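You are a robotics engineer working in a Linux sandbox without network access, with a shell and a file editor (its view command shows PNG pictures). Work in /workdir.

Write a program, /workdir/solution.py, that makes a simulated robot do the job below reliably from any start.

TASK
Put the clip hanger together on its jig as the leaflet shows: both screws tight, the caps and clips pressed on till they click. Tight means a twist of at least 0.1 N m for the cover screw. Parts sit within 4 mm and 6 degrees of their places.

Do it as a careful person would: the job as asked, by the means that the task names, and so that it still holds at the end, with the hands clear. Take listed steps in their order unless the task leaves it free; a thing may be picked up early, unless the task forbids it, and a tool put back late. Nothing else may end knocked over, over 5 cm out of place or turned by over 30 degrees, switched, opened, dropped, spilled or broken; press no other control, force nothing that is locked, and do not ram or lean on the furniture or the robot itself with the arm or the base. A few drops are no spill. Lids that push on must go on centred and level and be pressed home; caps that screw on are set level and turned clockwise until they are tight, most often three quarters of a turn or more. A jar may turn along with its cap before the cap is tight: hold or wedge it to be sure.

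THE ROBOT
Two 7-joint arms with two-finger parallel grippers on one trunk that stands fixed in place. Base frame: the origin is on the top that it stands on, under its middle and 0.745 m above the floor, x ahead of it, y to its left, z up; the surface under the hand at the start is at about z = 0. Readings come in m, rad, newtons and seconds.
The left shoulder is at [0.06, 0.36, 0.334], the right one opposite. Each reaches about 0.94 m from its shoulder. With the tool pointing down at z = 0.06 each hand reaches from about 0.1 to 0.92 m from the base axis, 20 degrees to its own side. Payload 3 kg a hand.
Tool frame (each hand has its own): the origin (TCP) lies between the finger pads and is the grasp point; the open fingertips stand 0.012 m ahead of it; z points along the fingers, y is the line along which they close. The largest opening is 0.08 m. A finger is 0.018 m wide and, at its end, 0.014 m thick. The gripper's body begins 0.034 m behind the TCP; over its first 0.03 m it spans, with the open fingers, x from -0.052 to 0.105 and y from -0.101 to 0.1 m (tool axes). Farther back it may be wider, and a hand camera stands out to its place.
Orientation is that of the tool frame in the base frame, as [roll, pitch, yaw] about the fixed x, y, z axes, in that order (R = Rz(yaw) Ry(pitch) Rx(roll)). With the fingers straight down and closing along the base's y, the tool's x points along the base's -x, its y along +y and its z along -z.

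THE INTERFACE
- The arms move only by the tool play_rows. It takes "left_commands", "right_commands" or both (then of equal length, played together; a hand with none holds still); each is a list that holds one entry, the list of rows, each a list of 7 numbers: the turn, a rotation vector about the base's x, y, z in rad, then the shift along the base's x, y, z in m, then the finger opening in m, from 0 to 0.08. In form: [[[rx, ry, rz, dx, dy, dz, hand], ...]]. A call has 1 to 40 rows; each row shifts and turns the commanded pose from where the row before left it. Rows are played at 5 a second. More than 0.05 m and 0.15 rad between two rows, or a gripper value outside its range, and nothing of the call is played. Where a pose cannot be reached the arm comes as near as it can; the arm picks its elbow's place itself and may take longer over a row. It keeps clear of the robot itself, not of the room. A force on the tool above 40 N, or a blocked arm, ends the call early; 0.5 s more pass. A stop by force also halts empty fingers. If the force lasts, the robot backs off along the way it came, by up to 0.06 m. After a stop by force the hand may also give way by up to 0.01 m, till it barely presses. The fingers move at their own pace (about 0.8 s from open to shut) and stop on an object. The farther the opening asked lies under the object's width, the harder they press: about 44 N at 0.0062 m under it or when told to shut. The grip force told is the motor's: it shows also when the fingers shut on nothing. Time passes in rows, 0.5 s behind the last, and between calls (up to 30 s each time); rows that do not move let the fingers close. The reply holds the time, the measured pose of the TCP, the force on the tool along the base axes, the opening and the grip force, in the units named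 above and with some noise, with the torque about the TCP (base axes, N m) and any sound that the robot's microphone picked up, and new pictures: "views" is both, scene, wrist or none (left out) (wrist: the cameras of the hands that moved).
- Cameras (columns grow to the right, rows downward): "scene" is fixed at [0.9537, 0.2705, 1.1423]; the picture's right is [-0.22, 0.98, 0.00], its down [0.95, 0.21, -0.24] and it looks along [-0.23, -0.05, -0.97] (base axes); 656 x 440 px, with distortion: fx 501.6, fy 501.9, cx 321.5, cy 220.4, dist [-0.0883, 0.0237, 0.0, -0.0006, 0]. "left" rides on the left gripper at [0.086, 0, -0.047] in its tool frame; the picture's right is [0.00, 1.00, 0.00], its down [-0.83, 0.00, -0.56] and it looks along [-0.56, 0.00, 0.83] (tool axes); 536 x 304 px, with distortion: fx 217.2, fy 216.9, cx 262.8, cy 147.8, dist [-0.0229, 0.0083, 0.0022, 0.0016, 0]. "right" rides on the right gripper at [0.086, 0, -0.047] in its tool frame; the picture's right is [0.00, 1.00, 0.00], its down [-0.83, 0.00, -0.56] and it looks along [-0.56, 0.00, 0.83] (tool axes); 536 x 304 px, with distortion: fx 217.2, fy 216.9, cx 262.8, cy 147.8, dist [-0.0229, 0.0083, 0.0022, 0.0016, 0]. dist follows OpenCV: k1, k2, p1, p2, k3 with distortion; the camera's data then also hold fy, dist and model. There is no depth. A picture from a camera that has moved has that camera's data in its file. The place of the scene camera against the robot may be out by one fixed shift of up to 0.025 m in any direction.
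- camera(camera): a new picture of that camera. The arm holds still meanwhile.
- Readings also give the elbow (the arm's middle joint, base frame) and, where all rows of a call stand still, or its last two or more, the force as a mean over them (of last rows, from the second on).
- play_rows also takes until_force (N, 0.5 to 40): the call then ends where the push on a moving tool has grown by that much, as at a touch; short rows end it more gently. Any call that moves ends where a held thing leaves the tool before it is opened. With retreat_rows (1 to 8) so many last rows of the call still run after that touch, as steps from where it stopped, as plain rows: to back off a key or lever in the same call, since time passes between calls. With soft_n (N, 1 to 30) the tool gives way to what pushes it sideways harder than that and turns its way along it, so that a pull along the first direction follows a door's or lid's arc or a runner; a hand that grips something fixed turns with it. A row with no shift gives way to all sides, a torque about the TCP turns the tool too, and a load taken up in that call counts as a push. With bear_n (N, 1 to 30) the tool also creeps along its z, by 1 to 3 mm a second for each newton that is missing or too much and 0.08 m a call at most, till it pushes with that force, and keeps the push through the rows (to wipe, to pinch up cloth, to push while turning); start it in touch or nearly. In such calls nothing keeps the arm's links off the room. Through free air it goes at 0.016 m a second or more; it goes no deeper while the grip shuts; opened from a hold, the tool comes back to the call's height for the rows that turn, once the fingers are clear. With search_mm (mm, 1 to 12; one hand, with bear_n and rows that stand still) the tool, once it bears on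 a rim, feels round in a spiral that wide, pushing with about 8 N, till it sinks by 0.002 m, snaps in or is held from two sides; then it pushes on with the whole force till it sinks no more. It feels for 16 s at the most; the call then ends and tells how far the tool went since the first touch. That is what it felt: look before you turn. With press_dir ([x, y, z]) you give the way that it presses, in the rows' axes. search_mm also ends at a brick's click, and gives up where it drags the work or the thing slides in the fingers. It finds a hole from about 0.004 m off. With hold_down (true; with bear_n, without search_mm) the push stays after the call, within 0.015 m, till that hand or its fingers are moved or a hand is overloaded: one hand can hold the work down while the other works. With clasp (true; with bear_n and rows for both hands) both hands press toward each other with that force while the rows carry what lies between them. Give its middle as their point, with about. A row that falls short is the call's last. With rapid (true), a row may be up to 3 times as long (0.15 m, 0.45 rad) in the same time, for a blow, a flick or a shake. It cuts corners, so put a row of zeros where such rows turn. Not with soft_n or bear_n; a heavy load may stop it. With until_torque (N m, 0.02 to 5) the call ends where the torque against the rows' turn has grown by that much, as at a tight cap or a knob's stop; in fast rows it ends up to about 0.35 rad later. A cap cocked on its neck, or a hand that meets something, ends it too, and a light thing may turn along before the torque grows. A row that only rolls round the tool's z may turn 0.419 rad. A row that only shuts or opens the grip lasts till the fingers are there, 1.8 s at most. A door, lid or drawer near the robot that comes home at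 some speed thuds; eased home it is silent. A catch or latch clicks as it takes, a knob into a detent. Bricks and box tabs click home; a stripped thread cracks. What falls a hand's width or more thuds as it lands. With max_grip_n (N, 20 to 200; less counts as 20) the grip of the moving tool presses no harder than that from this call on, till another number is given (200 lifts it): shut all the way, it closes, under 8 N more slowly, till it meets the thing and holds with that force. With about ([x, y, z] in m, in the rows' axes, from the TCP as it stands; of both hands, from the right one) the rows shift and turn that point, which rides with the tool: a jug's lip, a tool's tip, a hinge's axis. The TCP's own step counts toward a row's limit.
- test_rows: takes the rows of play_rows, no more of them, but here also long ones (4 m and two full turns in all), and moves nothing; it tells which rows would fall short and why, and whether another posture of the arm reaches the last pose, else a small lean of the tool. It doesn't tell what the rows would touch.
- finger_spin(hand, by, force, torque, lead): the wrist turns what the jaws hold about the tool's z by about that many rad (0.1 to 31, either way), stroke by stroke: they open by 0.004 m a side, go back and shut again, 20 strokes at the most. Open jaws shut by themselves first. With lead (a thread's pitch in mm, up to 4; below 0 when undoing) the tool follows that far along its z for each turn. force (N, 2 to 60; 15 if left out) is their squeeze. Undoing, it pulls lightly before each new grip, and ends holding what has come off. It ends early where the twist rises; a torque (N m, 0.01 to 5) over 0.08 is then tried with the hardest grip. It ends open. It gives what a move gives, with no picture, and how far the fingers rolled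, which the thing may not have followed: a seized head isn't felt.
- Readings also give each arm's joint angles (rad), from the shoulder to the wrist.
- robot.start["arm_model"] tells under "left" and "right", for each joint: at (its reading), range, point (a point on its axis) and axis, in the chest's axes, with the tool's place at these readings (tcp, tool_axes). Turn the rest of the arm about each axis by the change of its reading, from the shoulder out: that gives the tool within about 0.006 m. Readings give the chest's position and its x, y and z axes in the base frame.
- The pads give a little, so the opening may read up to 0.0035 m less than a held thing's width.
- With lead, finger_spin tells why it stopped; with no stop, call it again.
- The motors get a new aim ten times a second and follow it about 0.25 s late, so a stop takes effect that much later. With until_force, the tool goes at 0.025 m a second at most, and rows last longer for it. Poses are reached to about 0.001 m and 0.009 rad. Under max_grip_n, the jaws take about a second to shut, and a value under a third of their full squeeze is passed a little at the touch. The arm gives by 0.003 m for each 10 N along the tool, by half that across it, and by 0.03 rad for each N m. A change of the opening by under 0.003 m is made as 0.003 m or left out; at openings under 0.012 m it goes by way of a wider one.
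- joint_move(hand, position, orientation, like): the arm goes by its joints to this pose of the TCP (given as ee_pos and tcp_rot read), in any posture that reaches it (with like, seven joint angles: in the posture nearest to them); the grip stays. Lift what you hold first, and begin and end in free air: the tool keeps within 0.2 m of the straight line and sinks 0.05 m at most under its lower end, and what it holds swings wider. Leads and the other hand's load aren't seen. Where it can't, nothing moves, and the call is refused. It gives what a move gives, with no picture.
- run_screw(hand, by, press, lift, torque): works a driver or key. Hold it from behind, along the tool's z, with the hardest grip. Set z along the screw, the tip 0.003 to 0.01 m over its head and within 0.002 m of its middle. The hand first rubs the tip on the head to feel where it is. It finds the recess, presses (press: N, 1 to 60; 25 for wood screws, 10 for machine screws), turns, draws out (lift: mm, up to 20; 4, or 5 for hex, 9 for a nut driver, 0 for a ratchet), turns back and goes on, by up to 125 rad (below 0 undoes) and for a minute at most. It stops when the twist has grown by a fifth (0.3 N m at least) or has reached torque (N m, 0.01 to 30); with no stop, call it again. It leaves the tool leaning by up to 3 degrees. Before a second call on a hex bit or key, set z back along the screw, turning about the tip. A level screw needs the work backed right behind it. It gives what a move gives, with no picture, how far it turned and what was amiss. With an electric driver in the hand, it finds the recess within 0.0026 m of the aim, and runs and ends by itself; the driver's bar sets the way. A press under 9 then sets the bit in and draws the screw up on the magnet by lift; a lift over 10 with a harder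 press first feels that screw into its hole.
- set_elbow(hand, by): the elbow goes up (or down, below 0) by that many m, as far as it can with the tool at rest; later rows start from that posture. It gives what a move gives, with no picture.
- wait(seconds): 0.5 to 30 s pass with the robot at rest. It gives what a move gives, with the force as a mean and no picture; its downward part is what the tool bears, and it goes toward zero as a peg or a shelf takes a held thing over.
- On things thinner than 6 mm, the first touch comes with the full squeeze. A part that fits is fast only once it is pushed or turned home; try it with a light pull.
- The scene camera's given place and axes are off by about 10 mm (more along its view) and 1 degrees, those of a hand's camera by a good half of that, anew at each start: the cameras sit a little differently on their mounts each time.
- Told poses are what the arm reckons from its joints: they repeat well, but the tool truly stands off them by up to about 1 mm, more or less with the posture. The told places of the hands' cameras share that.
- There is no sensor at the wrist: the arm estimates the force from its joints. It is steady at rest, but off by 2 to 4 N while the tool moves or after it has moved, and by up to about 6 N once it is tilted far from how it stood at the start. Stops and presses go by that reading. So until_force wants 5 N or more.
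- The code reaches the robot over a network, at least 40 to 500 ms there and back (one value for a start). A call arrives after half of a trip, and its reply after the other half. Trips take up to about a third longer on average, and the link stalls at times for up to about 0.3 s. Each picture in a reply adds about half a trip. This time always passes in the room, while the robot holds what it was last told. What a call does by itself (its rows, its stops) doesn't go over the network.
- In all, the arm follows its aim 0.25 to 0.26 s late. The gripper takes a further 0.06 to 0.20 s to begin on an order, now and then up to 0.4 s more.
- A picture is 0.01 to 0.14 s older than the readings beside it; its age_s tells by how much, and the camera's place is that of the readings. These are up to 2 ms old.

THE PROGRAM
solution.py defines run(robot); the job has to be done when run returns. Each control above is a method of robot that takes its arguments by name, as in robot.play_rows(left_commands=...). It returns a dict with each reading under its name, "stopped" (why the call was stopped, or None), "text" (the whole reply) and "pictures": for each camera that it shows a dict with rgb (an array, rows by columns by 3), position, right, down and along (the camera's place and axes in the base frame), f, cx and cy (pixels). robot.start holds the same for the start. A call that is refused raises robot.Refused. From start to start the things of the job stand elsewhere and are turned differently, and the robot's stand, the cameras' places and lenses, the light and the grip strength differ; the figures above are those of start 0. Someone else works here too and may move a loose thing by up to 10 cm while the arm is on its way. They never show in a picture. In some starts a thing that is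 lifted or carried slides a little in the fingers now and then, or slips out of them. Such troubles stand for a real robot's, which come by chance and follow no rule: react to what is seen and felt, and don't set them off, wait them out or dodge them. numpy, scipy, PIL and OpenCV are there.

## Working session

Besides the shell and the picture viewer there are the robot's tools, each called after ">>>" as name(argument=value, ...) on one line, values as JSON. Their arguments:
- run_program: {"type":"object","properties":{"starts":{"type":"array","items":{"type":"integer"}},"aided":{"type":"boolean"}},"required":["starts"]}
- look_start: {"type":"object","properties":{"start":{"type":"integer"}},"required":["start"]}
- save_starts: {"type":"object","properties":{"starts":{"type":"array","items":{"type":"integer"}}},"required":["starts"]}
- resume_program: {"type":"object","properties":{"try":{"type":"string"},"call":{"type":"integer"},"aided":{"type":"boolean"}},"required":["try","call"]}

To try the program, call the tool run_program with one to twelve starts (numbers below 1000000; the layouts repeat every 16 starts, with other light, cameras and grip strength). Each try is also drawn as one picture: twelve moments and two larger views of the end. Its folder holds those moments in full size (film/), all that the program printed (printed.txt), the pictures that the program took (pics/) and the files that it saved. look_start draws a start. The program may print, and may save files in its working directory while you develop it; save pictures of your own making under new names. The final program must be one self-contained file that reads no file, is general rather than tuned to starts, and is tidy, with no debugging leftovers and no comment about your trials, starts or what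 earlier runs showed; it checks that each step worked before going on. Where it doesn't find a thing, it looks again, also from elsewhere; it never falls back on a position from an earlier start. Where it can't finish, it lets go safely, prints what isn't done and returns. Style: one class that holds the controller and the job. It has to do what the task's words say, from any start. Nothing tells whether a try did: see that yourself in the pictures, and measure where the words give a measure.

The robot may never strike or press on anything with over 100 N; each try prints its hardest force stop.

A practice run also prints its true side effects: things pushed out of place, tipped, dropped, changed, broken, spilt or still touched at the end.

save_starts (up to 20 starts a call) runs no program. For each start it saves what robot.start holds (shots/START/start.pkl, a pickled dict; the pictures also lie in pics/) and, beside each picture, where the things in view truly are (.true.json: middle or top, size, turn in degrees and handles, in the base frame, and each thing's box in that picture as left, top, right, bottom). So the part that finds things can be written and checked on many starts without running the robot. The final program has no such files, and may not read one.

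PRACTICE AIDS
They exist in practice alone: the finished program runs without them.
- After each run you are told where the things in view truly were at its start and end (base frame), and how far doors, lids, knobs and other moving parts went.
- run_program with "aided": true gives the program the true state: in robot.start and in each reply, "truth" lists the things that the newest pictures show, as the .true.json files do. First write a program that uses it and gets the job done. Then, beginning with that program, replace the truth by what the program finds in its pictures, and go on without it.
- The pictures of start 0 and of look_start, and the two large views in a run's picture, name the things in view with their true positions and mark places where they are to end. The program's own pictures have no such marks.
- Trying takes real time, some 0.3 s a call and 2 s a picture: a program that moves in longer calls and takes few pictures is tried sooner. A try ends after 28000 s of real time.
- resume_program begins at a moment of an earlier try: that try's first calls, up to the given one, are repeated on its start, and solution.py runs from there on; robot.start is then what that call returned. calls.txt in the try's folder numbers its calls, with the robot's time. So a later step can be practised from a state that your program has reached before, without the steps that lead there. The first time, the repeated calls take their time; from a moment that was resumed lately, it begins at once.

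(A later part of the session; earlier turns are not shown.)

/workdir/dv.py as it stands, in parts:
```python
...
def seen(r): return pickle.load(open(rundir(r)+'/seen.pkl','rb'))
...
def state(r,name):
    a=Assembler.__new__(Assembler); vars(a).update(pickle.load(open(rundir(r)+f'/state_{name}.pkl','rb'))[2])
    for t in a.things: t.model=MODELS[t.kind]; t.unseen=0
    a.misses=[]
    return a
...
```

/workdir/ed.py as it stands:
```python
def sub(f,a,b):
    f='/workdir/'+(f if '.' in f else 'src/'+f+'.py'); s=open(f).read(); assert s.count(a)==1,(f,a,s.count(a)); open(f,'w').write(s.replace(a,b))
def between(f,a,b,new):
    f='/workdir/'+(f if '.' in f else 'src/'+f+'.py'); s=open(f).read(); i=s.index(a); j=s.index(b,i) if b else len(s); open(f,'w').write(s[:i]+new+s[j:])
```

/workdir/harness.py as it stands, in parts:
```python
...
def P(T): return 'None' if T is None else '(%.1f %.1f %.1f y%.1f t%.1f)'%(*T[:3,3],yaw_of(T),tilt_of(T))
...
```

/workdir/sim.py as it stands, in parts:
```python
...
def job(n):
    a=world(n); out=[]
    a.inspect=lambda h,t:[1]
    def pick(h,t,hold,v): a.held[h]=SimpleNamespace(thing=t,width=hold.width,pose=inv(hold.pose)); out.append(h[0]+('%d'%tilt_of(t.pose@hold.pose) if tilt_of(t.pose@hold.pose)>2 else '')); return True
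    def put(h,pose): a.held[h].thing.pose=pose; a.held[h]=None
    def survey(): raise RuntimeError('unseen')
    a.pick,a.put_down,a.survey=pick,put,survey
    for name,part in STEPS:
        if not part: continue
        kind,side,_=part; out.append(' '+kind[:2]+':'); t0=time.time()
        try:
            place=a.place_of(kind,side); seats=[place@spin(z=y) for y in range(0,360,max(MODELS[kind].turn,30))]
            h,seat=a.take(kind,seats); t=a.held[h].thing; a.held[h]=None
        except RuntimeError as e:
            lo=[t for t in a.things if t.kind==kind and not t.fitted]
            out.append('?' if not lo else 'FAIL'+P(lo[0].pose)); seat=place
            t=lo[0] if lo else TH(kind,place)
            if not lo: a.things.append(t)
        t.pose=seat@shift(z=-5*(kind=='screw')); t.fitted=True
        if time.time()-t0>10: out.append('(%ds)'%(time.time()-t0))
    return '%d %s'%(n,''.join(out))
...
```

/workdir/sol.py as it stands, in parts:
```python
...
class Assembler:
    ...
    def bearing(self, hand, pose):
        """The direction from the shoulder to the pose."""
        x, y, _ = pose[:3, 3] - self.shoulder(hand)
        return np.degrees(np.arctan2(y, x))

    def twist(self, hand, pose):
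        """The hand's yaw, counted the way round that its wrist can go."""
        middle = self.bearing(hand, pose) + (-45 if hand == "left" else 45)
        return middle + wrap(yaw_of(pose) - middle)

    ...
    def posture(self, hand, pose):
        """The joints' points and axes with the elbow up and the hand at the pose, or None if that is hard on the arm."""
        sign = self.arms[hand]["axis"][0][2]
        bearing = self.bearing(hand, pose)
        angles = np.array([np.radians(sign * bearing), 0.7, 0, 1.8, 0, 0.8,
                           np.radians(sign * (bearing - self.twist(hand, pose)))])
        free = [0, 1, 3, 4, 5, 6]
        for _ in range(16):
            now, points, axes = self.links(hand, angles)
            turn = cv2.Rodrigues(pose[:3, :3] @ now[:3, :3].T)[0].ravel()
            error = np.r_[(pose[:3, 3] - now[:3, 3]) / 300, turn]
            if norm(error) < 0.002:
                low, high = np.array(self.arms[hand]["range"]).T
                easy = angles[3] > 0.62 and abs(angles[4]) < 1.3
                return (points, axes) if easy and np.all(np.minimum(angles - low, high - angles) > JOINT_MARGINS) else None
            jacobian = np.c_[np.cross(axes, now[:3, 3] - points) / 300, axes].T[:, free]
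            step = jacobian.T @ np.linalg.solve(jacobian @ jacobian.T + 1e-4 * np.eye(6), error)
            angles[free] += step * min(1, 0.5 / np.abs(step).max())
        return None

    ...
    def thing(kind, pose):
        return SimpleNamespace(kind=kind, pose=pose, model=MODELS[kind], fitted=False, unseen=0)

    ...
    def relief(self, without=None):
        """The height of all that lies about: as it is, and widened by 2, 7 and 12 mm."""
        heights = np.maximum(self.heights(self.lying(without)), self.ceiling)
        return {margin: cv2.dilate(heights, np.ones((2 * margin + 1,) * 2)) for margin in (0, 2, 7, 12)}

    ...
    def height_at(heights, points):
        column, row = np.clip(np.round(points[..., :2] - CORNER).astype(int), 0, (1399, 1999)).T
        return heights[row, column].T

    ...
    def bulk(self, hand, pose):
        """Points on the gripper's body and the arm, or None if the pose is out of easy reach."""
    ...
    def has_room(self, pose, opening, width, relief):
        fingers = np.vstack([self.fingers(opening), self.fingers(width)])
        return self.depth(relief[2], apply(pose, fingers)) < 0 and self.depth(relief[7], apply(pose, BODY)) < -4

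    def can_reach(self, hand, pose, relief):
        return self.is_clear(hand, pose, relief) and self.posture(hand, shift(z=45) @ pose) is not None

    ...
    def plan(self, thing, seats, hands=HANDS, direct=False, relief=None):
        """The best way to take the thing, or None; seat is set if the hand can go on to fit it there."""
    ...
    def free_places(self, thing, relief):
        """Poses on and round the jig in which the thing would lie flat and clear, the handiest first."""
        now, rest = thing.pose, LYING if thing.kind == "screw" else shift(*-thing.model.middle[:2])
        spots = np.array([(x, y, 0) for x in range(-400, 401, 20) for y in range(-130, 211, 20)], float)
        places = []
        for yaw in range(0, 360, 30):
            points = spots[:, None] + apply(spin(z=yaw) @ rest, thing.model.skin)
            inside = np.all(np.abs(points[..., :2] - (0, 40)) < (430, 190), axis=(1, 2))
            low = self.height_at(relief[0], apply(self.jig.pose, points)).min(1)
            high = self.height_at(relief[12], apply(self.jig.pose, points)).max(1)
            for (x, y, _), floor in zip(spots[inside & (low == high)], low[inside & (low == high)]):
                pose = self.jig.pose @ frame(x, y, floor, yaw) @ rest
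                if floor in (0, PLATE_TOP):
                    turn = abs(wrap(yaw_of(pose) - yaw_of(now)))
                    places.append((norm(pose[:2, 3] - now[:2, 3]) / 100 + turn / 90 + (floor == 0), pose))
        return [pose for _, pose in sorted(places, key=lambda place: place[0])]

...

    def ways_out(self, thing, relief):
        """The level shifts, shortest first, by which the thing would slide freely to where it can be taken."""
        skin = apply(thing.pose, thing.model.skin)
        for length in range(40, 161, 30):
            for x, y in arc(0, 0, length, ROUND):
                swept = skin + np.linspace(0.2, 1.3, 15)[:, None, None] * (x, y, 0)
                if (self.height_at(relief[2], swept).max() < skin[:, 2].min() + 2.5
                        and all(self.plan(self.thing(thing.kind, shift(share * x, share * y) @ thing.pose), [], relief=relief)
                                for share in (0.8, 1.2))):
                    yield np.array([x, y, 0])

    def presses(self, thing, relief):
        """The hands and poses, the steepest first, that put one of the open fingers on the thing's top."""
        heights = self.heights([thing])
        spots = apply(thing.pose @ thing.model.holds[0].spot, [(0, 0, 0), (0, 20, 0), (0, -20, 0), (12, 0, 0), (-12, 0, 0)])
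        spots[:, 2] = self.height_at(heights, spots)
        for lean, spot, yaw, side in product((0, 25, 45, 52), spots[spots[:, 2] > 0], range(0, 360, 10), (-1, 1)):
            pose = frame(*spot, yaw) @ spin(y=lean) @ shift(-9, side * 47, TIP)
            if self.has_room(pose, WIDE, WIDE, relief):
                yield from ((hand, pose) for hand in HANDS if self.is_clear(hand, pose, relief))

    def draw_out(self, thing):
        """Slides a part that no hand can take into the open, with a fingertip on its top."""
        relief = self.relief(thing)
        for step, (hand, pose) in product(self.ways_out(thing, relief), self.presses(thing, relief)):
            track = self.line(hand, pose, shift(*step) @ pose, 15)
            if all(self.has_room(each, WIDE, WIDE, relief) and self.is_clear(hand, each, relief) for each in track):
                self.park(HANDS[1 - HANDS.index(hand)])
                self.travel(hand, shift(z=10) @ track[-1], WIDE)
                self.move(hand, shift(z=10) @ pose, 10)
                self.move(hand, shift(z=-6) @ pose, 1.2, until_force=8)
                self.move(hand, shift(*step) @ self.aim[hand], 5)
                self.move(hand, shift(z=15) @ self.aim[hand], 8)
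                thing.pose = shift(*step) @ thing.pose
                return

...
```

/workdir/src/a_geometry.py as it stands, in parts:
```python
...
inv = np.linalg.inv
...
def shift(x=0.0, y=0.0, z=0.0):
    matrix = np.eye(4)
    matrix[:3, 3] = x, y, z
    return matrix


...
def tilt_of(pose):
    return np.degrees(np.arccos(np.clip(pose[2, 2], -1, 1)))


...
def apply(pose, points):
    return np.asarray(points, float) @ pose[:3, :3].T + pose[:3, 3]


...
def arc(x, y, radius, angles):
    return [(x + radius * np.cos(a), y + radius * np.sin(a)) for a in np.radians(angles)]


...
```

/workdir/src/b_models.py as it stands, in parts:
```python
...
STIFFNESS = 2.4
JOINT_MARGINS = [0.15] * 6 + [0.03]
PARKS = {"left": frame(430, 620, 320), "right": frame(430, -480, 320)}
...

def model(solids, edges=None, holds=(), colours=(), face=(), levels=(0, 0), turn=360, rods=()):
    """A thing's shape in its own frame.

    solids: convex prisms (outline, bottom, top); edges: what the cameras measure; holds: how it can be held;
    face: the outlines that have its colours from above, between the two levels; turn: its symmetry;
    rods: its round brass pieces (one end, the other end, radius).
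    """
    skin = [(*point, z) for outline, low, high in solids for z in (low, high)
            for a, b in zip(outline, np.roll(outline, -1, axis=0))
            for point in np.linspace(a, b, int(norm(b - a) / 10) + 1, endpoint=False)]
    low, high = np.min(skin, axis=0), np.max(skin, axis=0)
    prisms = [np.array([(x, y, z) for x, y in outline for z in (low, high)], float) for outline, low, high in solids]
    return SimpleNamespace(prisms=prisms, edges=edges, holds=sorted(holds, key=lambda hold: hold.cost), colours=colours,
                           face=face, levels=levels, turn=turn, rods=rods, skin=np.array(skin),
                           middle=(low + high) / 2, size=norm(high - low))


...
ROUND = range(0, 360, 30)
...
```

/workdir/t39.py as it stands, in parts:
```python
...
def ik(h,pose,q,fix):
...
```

```bash
cd /workdir && cat > e1.py <<'E'
from ed import *
sub('a_geometry' if 'JOINT_MARGINS' in open('src/a_geometry.py').read() else 'b_models',"JOINT_MARGINS = [0.15] * 6 + [0.03]","JOINT_MARGINS = [0.15, 0.15, 0.15, 0.08, 0.15, 0.15, 0.03]")
sub('e_robot',"easy = angles[3] > 0.62 and abs(angles[4]) < 1.3","easy = angles[3] > 0.62 and abs(angles[4]) < (1.7 if angles[5] > 0.3 else 1.3)")
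sub('h_pick',"""            inside = np.all(np.abs(points[..., :2] - (0, 40)) < (430, 190), axis=(1, 2))
""","""            inside = is_round_jig(points).all(1)
""")
between('h_pick','    def ways_out','    def presses','''    def ways_out(self, thing, relief):
        """The level shifts, shortest first, by which the thing would slide freely to where it can be taken."""
        skin = apply(thing.pose, thing.model.skin)
        for length in range(40, 161, 30):
            for x, y in arc(0, 0, length, ROUND):
                swept = skin + np.linspace(0.2, 1.3, 15)[:, None, None] * (x, y, 0)
                ends = (self.thing(thing.kind, shift(share * x, share * y) @ thing.pose) for share in (0.8, 1.2))
                if (is_round_jig(apply(inv(self.jig.pose), swept[-1].mean(0)))
                        and self.height_at(relief[2], swept).max() < skin[:, 2].min() + 2.5
                        and all(self.plan(end, [], relief=relief) for end in ends)):
                    yield np.array([x, y, 0])

''')
sub('h_pick',"""        for step, (hand, pose) in product(self.ways_out(thing, relief), self.presses(thing, relief)):
            track""","""        presses = list(self.presses(thing, relief))
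        for step, hand, pose in ((step, *press) for step in self.ways_out(thing, relief) for press in presses):
            track""")
sub('b_models','''def model(solids,''','''def is_round_jig(points):
    """Whether points of the jig's frame lie on the part of the table that is used to lay things down."""
    return np.all(np.abs(points[..., :2] - (0, 40)) < (430, 190), axis=-1)


def model(solids,''')
E
python3 e1.py && python3 build.py && cat build.py && cat t39.py | head -30
```

```text
import sys,glob,pickle,zlib,base64
src=''.join(open(f).read() for f in sorted(glob.glob('/workdir/src/*.py')))
open('/workdir/sol.py','w').write(src)
args=sys.argv[1:]; state='None'
if '-r' in args:
    i=args.index('-r'); a,b=args[i+1].split('_'); d=glob.glob(f'/workdir/runs/{int(a):03d}_start{b}')[0]; raw=open(f'{d}/state_{args[i+2]}.pkl','rb').read()
    print('resume',d.split('/')[-1],'call',pickle.loads(raw)[0]); state=repr(base64.b64encode(zlib.compress(raw)).decode()); args=args[:i]
if args:
    src+='\n\n_STATE='+state+'\n'+open('/workdir/harness.py').read()+'\n\n'+''.join(open(f).read()+'\n' for f in args)
open('/workdir/solution.py','w').write(src)
compile(src,'solution.py','exec')
exec(open('dv.py').read())
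a=state('46_249','prep'); rng=np.random.default_rng(int(sys.argv[2]))
leaf=[t for t in a.things if t.kind=='leaflet'][0]
pts=[apply(leaf.pose,[(x,y,z) for x in range(-210,211,7) for y in range(-4,160,4) for z in (min(268,10+1.73*y),)]+[(x,y,z) for x in(-210,210) for y in range(0,200,7) for z in np.arange(0,min(268,10+1.73*y) if y<160 else 10,7)])]
for h in HANDS:
    s=a.shoulder(h)
    pts.append(np.array([(s[0]+np.interp(z,(0,30,140,400),(75,72,58,60))*c,s[1]+np.interp(z,(0,30,140,400),(95,90,58,60))*d,z) for z in range(0,400,8) for c,d in arc(0,0,1,range(0,360,8))]))
tree=cKDTree(np.vstack(pts)); ltree=cKDTree(pts[0])
def ik(h,pose,q,fix):
    free=[i for i in range(7) if i not in fix]
    for _ in range(30):
        now,points,axes=a.links(h,q)
        e=np.r_[(pose[:3,3]-now[:3,3])/300,cv2.Rodrigues(pose[:3,:3]@now[:3,:3].T)[0].ravel()]
        if norm(e)<.002:
            lo,hi=np.array(a.arms[h]['range']).T
            return (q,points,axes) if np.all(np.minimum(q-lo,hi-q)>.1) else None
        J=np.c_[np.cross(axes,now[:3,3]-points)/300,axes].T[:,free]; st=J.T@np.linalg.solve(J@J.T+1e-4*np.eye(6),e); q[free]+=st*min(1,.5/abs(st).max())
def clearance(h,pose,joints,axes):
    back=axes[4]*np.sign(axes[4]@(joints[3]-joints[4])); inward=axes[5]*a.arms[h]['axis'][0][2]
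    balls=[(apply(pose,(0,0,207)),55),(joints[4],65)]+[(joints[4]+al*back+asd*inward,r) for al in range(0,331,30) for asd,r in((0,58),(np.interp(al,(120,270),(82,10)),50))]
    c=np.array([b[0] for b in balls]); r=np.array([b[1] for b in balls]); B=apply(pose,BODY)
    return min((tree.query(c)[0]-r).min(),tree.query(B)[0].min(),B[:,2].min()+10)
h=sys.argv[1]; out=[]; t0=time.time(); sign=a.arms[h]['axis'][0][2]
while time.time()-t0<200:
    yaw=rng.uniform(-180,180); lean=rng.uniform(-50,50); roll=rng.uniform(-15,15)*(rng.random()<.4); s=rng.uniform(-20,20)
    pose=shift(167-s*.707,209+s*.707,5)@spin(z=yaw)@spin(y=lean)@spin(x=roll)@shift(z=12); B=apply(pose,BODY)
    if B[:,2].min()<5 or tree.query(B)[0].min()<8: continue
    for k in range(4):
        b=a.bearing(h,pose); q3=0 if k<2 else rng.uniform(-1.5,1.5)
        r=ik(h,pose,np.array([np.radians(sign*b),.7,q3,2.4,rng.uniform(-2.5,2.5)*(k>0),.4,rng.uniform(-3,2)]),[2])
```

```bash
cd /workdir && sed -i "s/^    a.pick,a.put_down,a.survey=pick,put,survey/    a.pick,a.put_down,a.survey=pick,put,survey; a.park=a.travel=lambda *x:None; a.move=lambda *x,**k:out.append('d')/" sim.py && time python3 sim.py 9 6 0 1 2 3 4 5 7 8 10 11 12 13 14 15
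```

```text
9  yo:r ho:FAIL(269.0 -487.6 3.5 y-35.0 t0.0)(146s) ri:l le:r co:l sc:rl45 sc:? ba:l ca:l ca:l19l(12s) cl:l cl:rr
6  yo:rl ho:l ri:l le:l co:l sc:r45l45 sc:rr45r45r45l10l45(127s) ba:l ca:l ca:l10l cl:l cl:l
0  yo:r10l(10s) ho:l ri:l le:l co:l sc:rl45(10s) sc:rl45 ba:l ca:l ca:r cl:l10l cl:l20l
1  yo:rl(10s) ho:rl ri:l le:l co:l sc:rl45(21s) sc:rl45(11s) ba:l ca:l ca:l cl:l cl:l
2  yo:rl ho:rl ri:l le:r10l co:l sc:? sc:? ba:l ca:l ca:l cl:l cl:l10l
3  yo:rl ho:rl ri:l le:rl co:rl sc:rl45(21s) sc:r20l45(20s) ba:l ca:l ca:r10r(15s) cl:l cl:l
4  yo:rl ho:rl ri:l le:l10l co:l sc:rl45(16s) sc:rl45 ba:l10l ca:l ca:r cl:l cl:l19l
5  yo:rl ho:rl ri:l le:r10l(10s) co:l sc:r45l45(19s) sc:rl45(13s) ba:l ca:l10l ca:l10r cl:l cl:ll
7  yo:rl ho:r10l ri:l le:l co:l sc:r10l45(30s) sc:l30l45(14s) ba:l ca:l ca:l cl:l cl:l
8  yo:rl ho:r10l ri:l le:r10l(10s) co:l sc:rl45(13s) sc:rl45 ba:l ca:rl(10s) ca:l10l cl:l cl:l
10  yo:rl ho:rl ri:ll le:r10l(10s) co:l sc:rl45(17s) sc:rl45 ba:l ca:l ca:l cl:l cl:l
11  yo:rl ho:rl ri:l le:l19l(16s) co:l sc:l45 sc:r45l45 ba:l19l ca:l ca:r10r cl:l cl:l
12  yo:rl ho:rl ri:l le:l co:l sc:rl45(21s) sc:r10l45(12s) ba:l19l ca:l ca:l10l cl:ll cl:l10l
13  yo:r10l(11s) ho:rl ri:ll le:l co:l sc:ll45(27s) sc:r10l45(11s) ba:l ca:l10l ca:l10l cl:l cl:l
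14  yo:l ho:rl ri:l le:l co:l sc:ll45(20s) sc:r20l45(11s) ba:l ca:l ca:l cl:l cl:l
15  yo:rl ho:rl ri:ll le:rl co:l sc:rl45(10s) sc:rl45 ba:l ca:l ca:l cl:l cl:l
real	4m31.534s
user	8m49.754s
sys	0m4.309s
```

```bash
cd /workdir && cat > t43.py <<'E'
exec(open('dv.py').read())
a=state('46_249','prep')
for t in a.things: print(t.kind,P(t.pose))
th=[t for t in a.things if t.kind=='hook'][0]; rel=a.relief(th)
n=0
for hd in th.model.holds:
    pose=th.pose@hd.pose
    if not a.has_room(pose,hd.opening,hd.width,rel): continue
    b=a.bulk('right',pose)
    if b is not None:
        d=(a.height_at(rel[7],b)-b[:,2]); print(P(hd.spot),P(pose),'%.1f'%hd.cost,round(d.max()),b[d.argmax()].round(),a.posture('right',shift(z=45)@pose) is not None); n+=1
        if n>14: break
E
python3 t43.py
```

```text
base (60.0 359.9 0.0 y0.0 t0.0)
base (60.0 -360.1 0.0 y0.0 t0.0)
jig (414.4 20.1 0.0 y90.0 t0.0)
leaflet (288.4 -57.9 0.0 y90.0 t0.0)
screwdriver (204.5 472.8 0.0 y0.0 t0.0)
board (377.9 -400.3 -0.0 y73.8 t0.0)
yoke (461.2 -383.1 8.0 y162.7 t0.0)
cover (312.0 -339.3 18.0 y164.7 t0.0)
right arm (374.2 277.2 0.0 y11.9 t0.0)
left arm (340.5 -216.6 0.0 y153.1 t0.0)
bar (412.2 373.5 0.0 y180.0 t0.0)
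hook (267.8 -487.2 8.0 y-35.1 t0.0)
cap (278.1 541.9 0.0 y0.0 t0.0)
cap (539.1 102.9 0.0 y0.0 t0.0)
clip (465.5 545.5 0.0 y165.0 t0.0)
clip (159.6 216.1 0.0 y45.0 t0.0)
screw (364.3 -433.7 10.2 y0.0 t74.0)
screw (562.2 -338.9 2.2 y0.0 t74.0)
(0.0 16.0 3.0 y-90.0 t0.0) (277.3 -473.6 25.4 y-125.1 t20.0) 2.6 -47 [ 227. -519.   47.] False
(0.0 16.0 3.0 y-90.0 t0.0) (277.3 -473.6 27.4 y-125.1 t20.0) 3.0 -49 [ 227. -519.   49.] False
(0.0 16.0 3.0 y-90.0 t0.0) (277.3 -473.6 25.4 y-125.1 t20.0) 3.1 -47 [ 227. -519.   47.] False
(0.0 16.0 3.0 y-90.0 t0.0) (277.3 -473.6 29.4 y-125.1 t20.0) 3.4 -51 [ 227. -519.   51.] False
(0.0 16.0 3.0 y-90.0 t0.0) (277.3 -473.6 27.4 y-125.1 t20.0) 3.5 -49 [ 227. -519.   49.] False
(0.0 16.0 3.0 y-90.0 t0.0) (276.0 -475.5 25.9 y-125.1 t30.0) 3.6 -36 [ 224. -523.   36.] False
(0.0 5.0 3.0 y-90.0 t0.0) (271.0 -482.6 25.4 y-125.1 t20.0) 3.6 -47 [ 221. -528.   47.] False
(0.0 5.0 3.0 y90.0 t0.0) (271.0 -482.6 25.4 y54.9 t20.0) 3.6 -34 [ 215. -593.   34.] False
(0.0 5.0 3.0 y90.0 t0.0) (270.3 -483.6 25.4 y54.9 t20.0) 3.6 -29 [ 269. -434.   47.] False
(0.0 16.0 3.0 y-90.0 t0.0) (277.3 -473.6 29.4 y-125.1 t20.0) 3.9 -51 [ 227. -519.   51.] False
(0.0 16.0 3.0 y-90.0 t0.0) (276.0 -475.5 27.9 y-125.1 t30.0) 4.0 -38 [ 224. -523.   38.] False
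(0.0 16.0 3.0 y-90.0 t0.0) (276.0 -475.5 25.9 y-125.1 t30.0) 4.1 -36 [ 224. -523.   36.] False
(0.0 5.0 3.0 y-90.0 t0.0) (271.0 -482.6 25.4 y-125.1 t20.0) 4.1 -47 [ 221. -528.   47.] False
(0.0 5.0 3.0 y90.0 t0.0) (271.0 -482.6 25.4 y54.9 t20.0) 4.1 -34 [ 215. -593.   34.] False
(0.0 5.0 3.0 y90.0 t0.0) (270.3 -483.6 25.4 y54.9 t20.0) 4.1 -29 [ 269. -434.   47.] False
```

```bash
cd /workdir && cat > t43.py <<'E'
exec(open('t39.py').read().split('h=sys.argv[1]')[0].replace('int(sys.argv[2])','1').replace('>.1)','>-1)'))
th=[t for t in a.things if t.kind=='hook'][0]; rel=a.relief(th); seen=set()
for hd in th.model.holds:
    pose=th.pose@hd.pose; key=(P(hd.spot),round(tilt_of(hd.pose)),round(hd.pose[0,2],1),round(hd.pose[1,2],1))
    if key in seen or not a.has_room(pose,hd.opening,hd.width,rel): continue
    seen.add(key); b=a.bearing('right',pose); sign=a.arms['right']['axis'][0][2]
    rs=[ik('right',p,np.array([np.radians(sign*b),.7,0,1.8,0,.8,np.radians(sign*(b-a.twist('right',pose)))]),[2]) for p in (pose,shift(z=45)@pose,pose@shift(z=45))]
    if rs[0] and rs[0][0][3]<3: print(P(hd.spot),P(pose),'%.1f'%hd.cost,*[r and r[0][3:].round(2) for r in rs])
E
python3 t43.py
```

```text
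(0.0 16.0 3.0 y-90.0 t0.0) (275.3 -476.5 24.4 y-125.1 t10.0) 1.6 [ 2.91 -1.57  0.17  3.05] [ 3.09 -0.96  0.21  2.49] [ 3.08 -0.94  0.22  2.51]
(0.0 16.0 3.0 y-90.0 t0.0) (278.6 -471.8 24.4 y-125.1 t10.0) 1.6 [2.89 1.76 0.17 0.17] [3.08 1.16 0.18 0.75] [3.08 1.15 0.18 0.72]
(0.0 16.0 3.0 y-90.0 t0.0) (276.6 -474.6 25.4 y-125.1 t20.0) 2.6 [ 2.92 -1.39  0.35  3.03] [ 3.04 -1.02  0.41  2.69] [ 3.03 -0.98  0.42  2.72]
(0.0 16.0 3.0 y-90.0 t0.0) (277.3 -473.6 25.4 y-125.1 t20.0) 2.6 [2.92 1.64 0.34 0.12] [3.05 1.27 0.36 0.5 ] [3.04 1.24 0.37 0.46]
(0.0 5.0 3.0 y-90.0 t0.0) (269.0 -485.5 24.4 y-125.1 t10.0) 2.6 [ 2.91 -1.61  0.17  3.04] [ 3.09 -1.    0.21  2.48] [ 3.09 -0.98  0.21  2.5 ]
(0.0 5.0 3.0 y-90.0 t0.0) (272.3 -480.8 24.4 y-125.1 t10.0) 2.6 [2.9  1.73 0.17 0.15] [3.08 1.13 0.18 0.73] [3.08 1.12 0.19 0.7 ]
(0.0 5.0 3.0 y90.0 t0.0) (272.3 -480.8 24.4 y54.9 t10.0) 2.6 [ 2.9   1.73  0.17 -2.99] [ 3.08  1.13  0.18 -2.41] [ 3.08  1.12  0.19 -2.44]
(0.0 5.0 3.0 y90.0 t0.0) (269.0 -485.5 24.4 y54.9 t10.0) 2.6 [ 2.91 -1.61  0.17 -0.1 ] [ 3.09 -1.    0.21 -0.66] [ 3.09 -0.98  0.21 -0.65]
(0.0 16.0 3.0 y-90.0 t0.0) (276.0 -475.5 25.9 y-125.1 t30.0) 3.6 [2.92 1.51 0.52 0.08] [3.02 1.26 0.55 0.35] [3.   1.2  0.56 0.3 ]
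(0.0 5.0 3.0 y-90.0 t0.0) (270.3 -483.6 25.4 y-125.1 t20.0) 3.6 [ 2.93 -1.44  0.35  3.04] [ 3.05 -1.06  0.4   2.68] [ 3.03 -1.02  0.41  2.71]
(0.0 5.0 3.0 y-90.0 t0.0) (271.0 -482.6 25.4 y-125.1 t20.0) 3.6 [2.92 1.6  0.35 0.11] [3.05 1.23 0.37 0.49] [3.05 1.19 0.38 0.45]
(0.0 5.0 3.0 y90.0 t0.0) (271.0 -482.6 25.4 y54.9 t20.0) 3.6 [ 2.92  1.6   0.35 -3.03] [ 3.05  1.23  0.37 -2.65] [ 3.05  1.19  0.38 -2.69]
(0.0 5.0 3.0 y90.0 t0.0) (270.3 -483.6 25.4 y54.9 t20.0) 3.6 [ 2.93 -1.44  0.35 -0.11] [ 3.05 -1.06  0.4  -0.46] [ 3.03 -1.02  0.41 -0.43]
(0.0 5.0 3.0 y-90.0 t0.0) (269.7 -484.5 25.9 y-125.1 t30.0) 4.6 [2.92 1.47 0.53 0.08] [3.02 1.21 0.56 0.34] [3.   1.16 0.57 0.3 ]
(0.0 5.0 3.0 y90.0 t0.0) (269.7 -484.5 25.9 y54.9 t30.0) 4.6 [ 2.92  1.47  0.53 -3.06] [ 3.02  1.21  0.56 -2.8 ] [ 3.    1.16  0.57 -2.84]
(0.0 5.0 3.0 y90.0 t0.0) (271.6 -481.8 25.9 y54.9 t30.0) 4.6 [ 2.91 -1.29  0.53 -0.09] [ 3.   -1.05  0.59 -0.33] [ 2.97 -0.99  0.6  -0.29]
(0.0 32.0 2.0 y-90.0 t0.0) (284.5 -463.4 23.4 y-125.1 t10.0) 5.6 [ 2.91 -1.52  0.17  3.06] [ 3.08 -0.91  0.22  2.52] [ 3.07 -0.89  0.22  2.54]
(0.0 32.0 2.0 y-90.0 t0.0) (287.8 -458.7 23.4 y-125.1 t10.0) 5.6 [2.88 1.8  0.16 0.19] [3.06 1.22 0.17 0.76] [3.06 1.22 0.17 0.73]
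(0.0 32.0 2.0 y90.0 t0.0) (287.8 -458.7 23.4 y54.9 t10.0) 5.6 [ 2.88  1.8   0.16 -2.95] [ 3.06  1.22  0.17 -2.38] [ 3.06  1.22  0.17 -2.41]
(0.0 32.0 2.0 y90.0 t0.0) (284.5 -463.4 23.4 y54.9 t10.0) 5.6 [ 2.91 -1.52  0.17 -0.08] [ 3.08 -0.91  0.22 -0.62] [ 3.07 -0.89  0.22 -0.6 ]
(0.0 32.0 2.0 y-90.0 t0.0) (285.8 -461.5 24.4 y-125.1 t20.0) 6.6 [ 2.92 -1.32  0.36  3.04] [ 3.03 -0.96  0.42  2.71] [ 3.01 -0.93  0.43  2.74]
(0.0 32.0 2.0 y-90.0 t0.0) (286.5 -460.5 24.4 y-125.1 t20.0) 6.6 [2.91 1.7  0.34 0.13] [3.04 1.34 0.35 0.5 ] [3.04 1.31 0.36 0.46]
(0.0 32.0 2.0 y90.0 t0.0) (286.5 -460.5 24.4 y54.9 t20.0) 6.6 [ 2.91  1.7   0.34 -3.02] [ 3.04  1.34  0.35 -2.64] [ 3.04  1.31  0.36 -2.68]
(0.0 32.0 2.0 y90.0 t0.0) (285.8 -461.5 24.4 y54.9 t20.0) 6.6 [ 2.92 -1.32  0.36 -0.11] [ 3.03 -0.96  0.42 -0.43] [ 3.01 -0.93  0.43 -0.41]
(0.0 32.0 2.0 y-90.0 t0.0) (285.2 -462.4 24.9 y-125.1 t30.0) 7.6 [2.91 1.58 0.52 0.07] [3.02 1.34 0.54 0.35] [3.01 1.28 0.55 0.3 ]
(0.0 32.0 2.0 y90.0 t0.0) (285.2 -462.4 24.9 y54.9 t30.0) 7.6 [ 2.91  1.58  0.52 -3.07] [ 3.02  1.34  0.54 -2.79] [ 3.01  1.28  0.55 -2.84]
(0.0 32.0 2.0 y90.0 t0.0) (287.1 -459.7 24.9 y54.9 t30.0) 7.6 [ 2.89 -1.17  0.54 -0.1 ] [ 2.97 -0.95  0.62 -0.32] [ 2.94 -0.89  0.62 -0.29]
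```

```bash
cd /workdir && cat > e1.py <<'E'
from ed import *
sub('b_models',"JOINT_MARGINS = [0.15, 0.15, 0.15, 0.08, 0.15, 0.15, 0.03]","JOINT_MARGINS = [0.15, 0.15, 0.15, 0.03, 0.15, 0.15, 0.03]")
sub('h_pick',"self.posture(hand, shift(z=45) @ pose) is not None","self.posture(hand, shift(z=30) @ pose) is not None")
E
python3 e1.py && python3 build.py && python3 sim.py 9 && python3 build.py x_dev.py -r 46_249 prep
```

```text
9  yo:r ho:r19l ri:l le:r co:l sc:rl45 sc:? ba:l ca:l ca:l10l cl:l cl:rr
resume 046_start249 call 134
```

>>> resume_program(try="046_start249", call=134, aided=true)

```text
start 249: the program ran to its end; ended at 1335 s after 451 calls; force stops 4, the hardest at 49 N; side effects: none; picture: runs/047_start249/film.png
truly, at the start (base frame, m): pinned yoke middle [0.461, -0.384, 0.02], turned 164.0 degrees; brass hook middle [0.294, -0.452, 0.01], turned -35.0 degrees; left hanger arm middle [0.437, -0.232, 0.017], turned 153.0 degrees; right hanger arm middle [0.475, 0.269, 0.017], turned 11.0 degrees; yoke cover middle [0.312, -0.34, 0.021], turned 164.0 degrees; cranked trouser bar middle [0.413, 0.386, 0.008], turned 179.0 degrees; cover screw middle [0.567, -0.337, 0.004], turned -158.0 degrees; domed cap middle [0.54, 0.103, 0.008], turned 58.0 degrees; trouser clip middle [0.47, 0.557, 0.007], turned 165.0 degrees; domed cap middle [0.279, 0.542, 0.008], turned 73.0 degrees; trouser clip middle [0.167, 0.211, 0.007], turned -133.0 degrees; fittings board middle [0.38, -0.401, 0.009], turned 74.0 degrees; leaflet middle [0.194, -0.058, 0.133], turned 90.0 degrees
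truly, at the end (base frame, m): pinned yoke middle [0.415, 0.02, 0.024], turned 90.0 degrees; brass hook middle [0.37, 0.02, 0.023], turned 90.0 degrees; left hanger arm middle [0.443, -0.077, 0.033], turned 90.0 degrees; right hanger arm middle [0.443, 0.117, 0.033], turned 90.0 degrees; yoke cover middle [0.415, 0.02, 0.033], turned -90.0 degrees; cranked trouser bar middle [0.413, 0.386, 0.008], turned 179.0 degrees; domed cap middle [0.54, 0.103, 0.008], turned 58.0 degrees; trouser clip middle [0.47, 0.557, 0.007], turned 165.0 degrees; domed cap middle [0.279, 0.542, 0.008], turned 73.0 degrees; trouser clip middle [0.167, 0.211, 0.007], turned -133.0 degrees; fittings board middle [0.38, -0.401, 0.009], turned 74.0 degrees; stubby screwdriver middle [0.209, 0.469, 0.052], turned -61.0 degrees; screwdriver stand middle [0.208, 0.471, 0.019], turned 123.0 degrees
Stopped: a screw did not get tight. Not done: tightening of the screws, bar, right cap, left cap, right clip, left clip.
['screw2 519/1228'] 585 calls 1457s real
```

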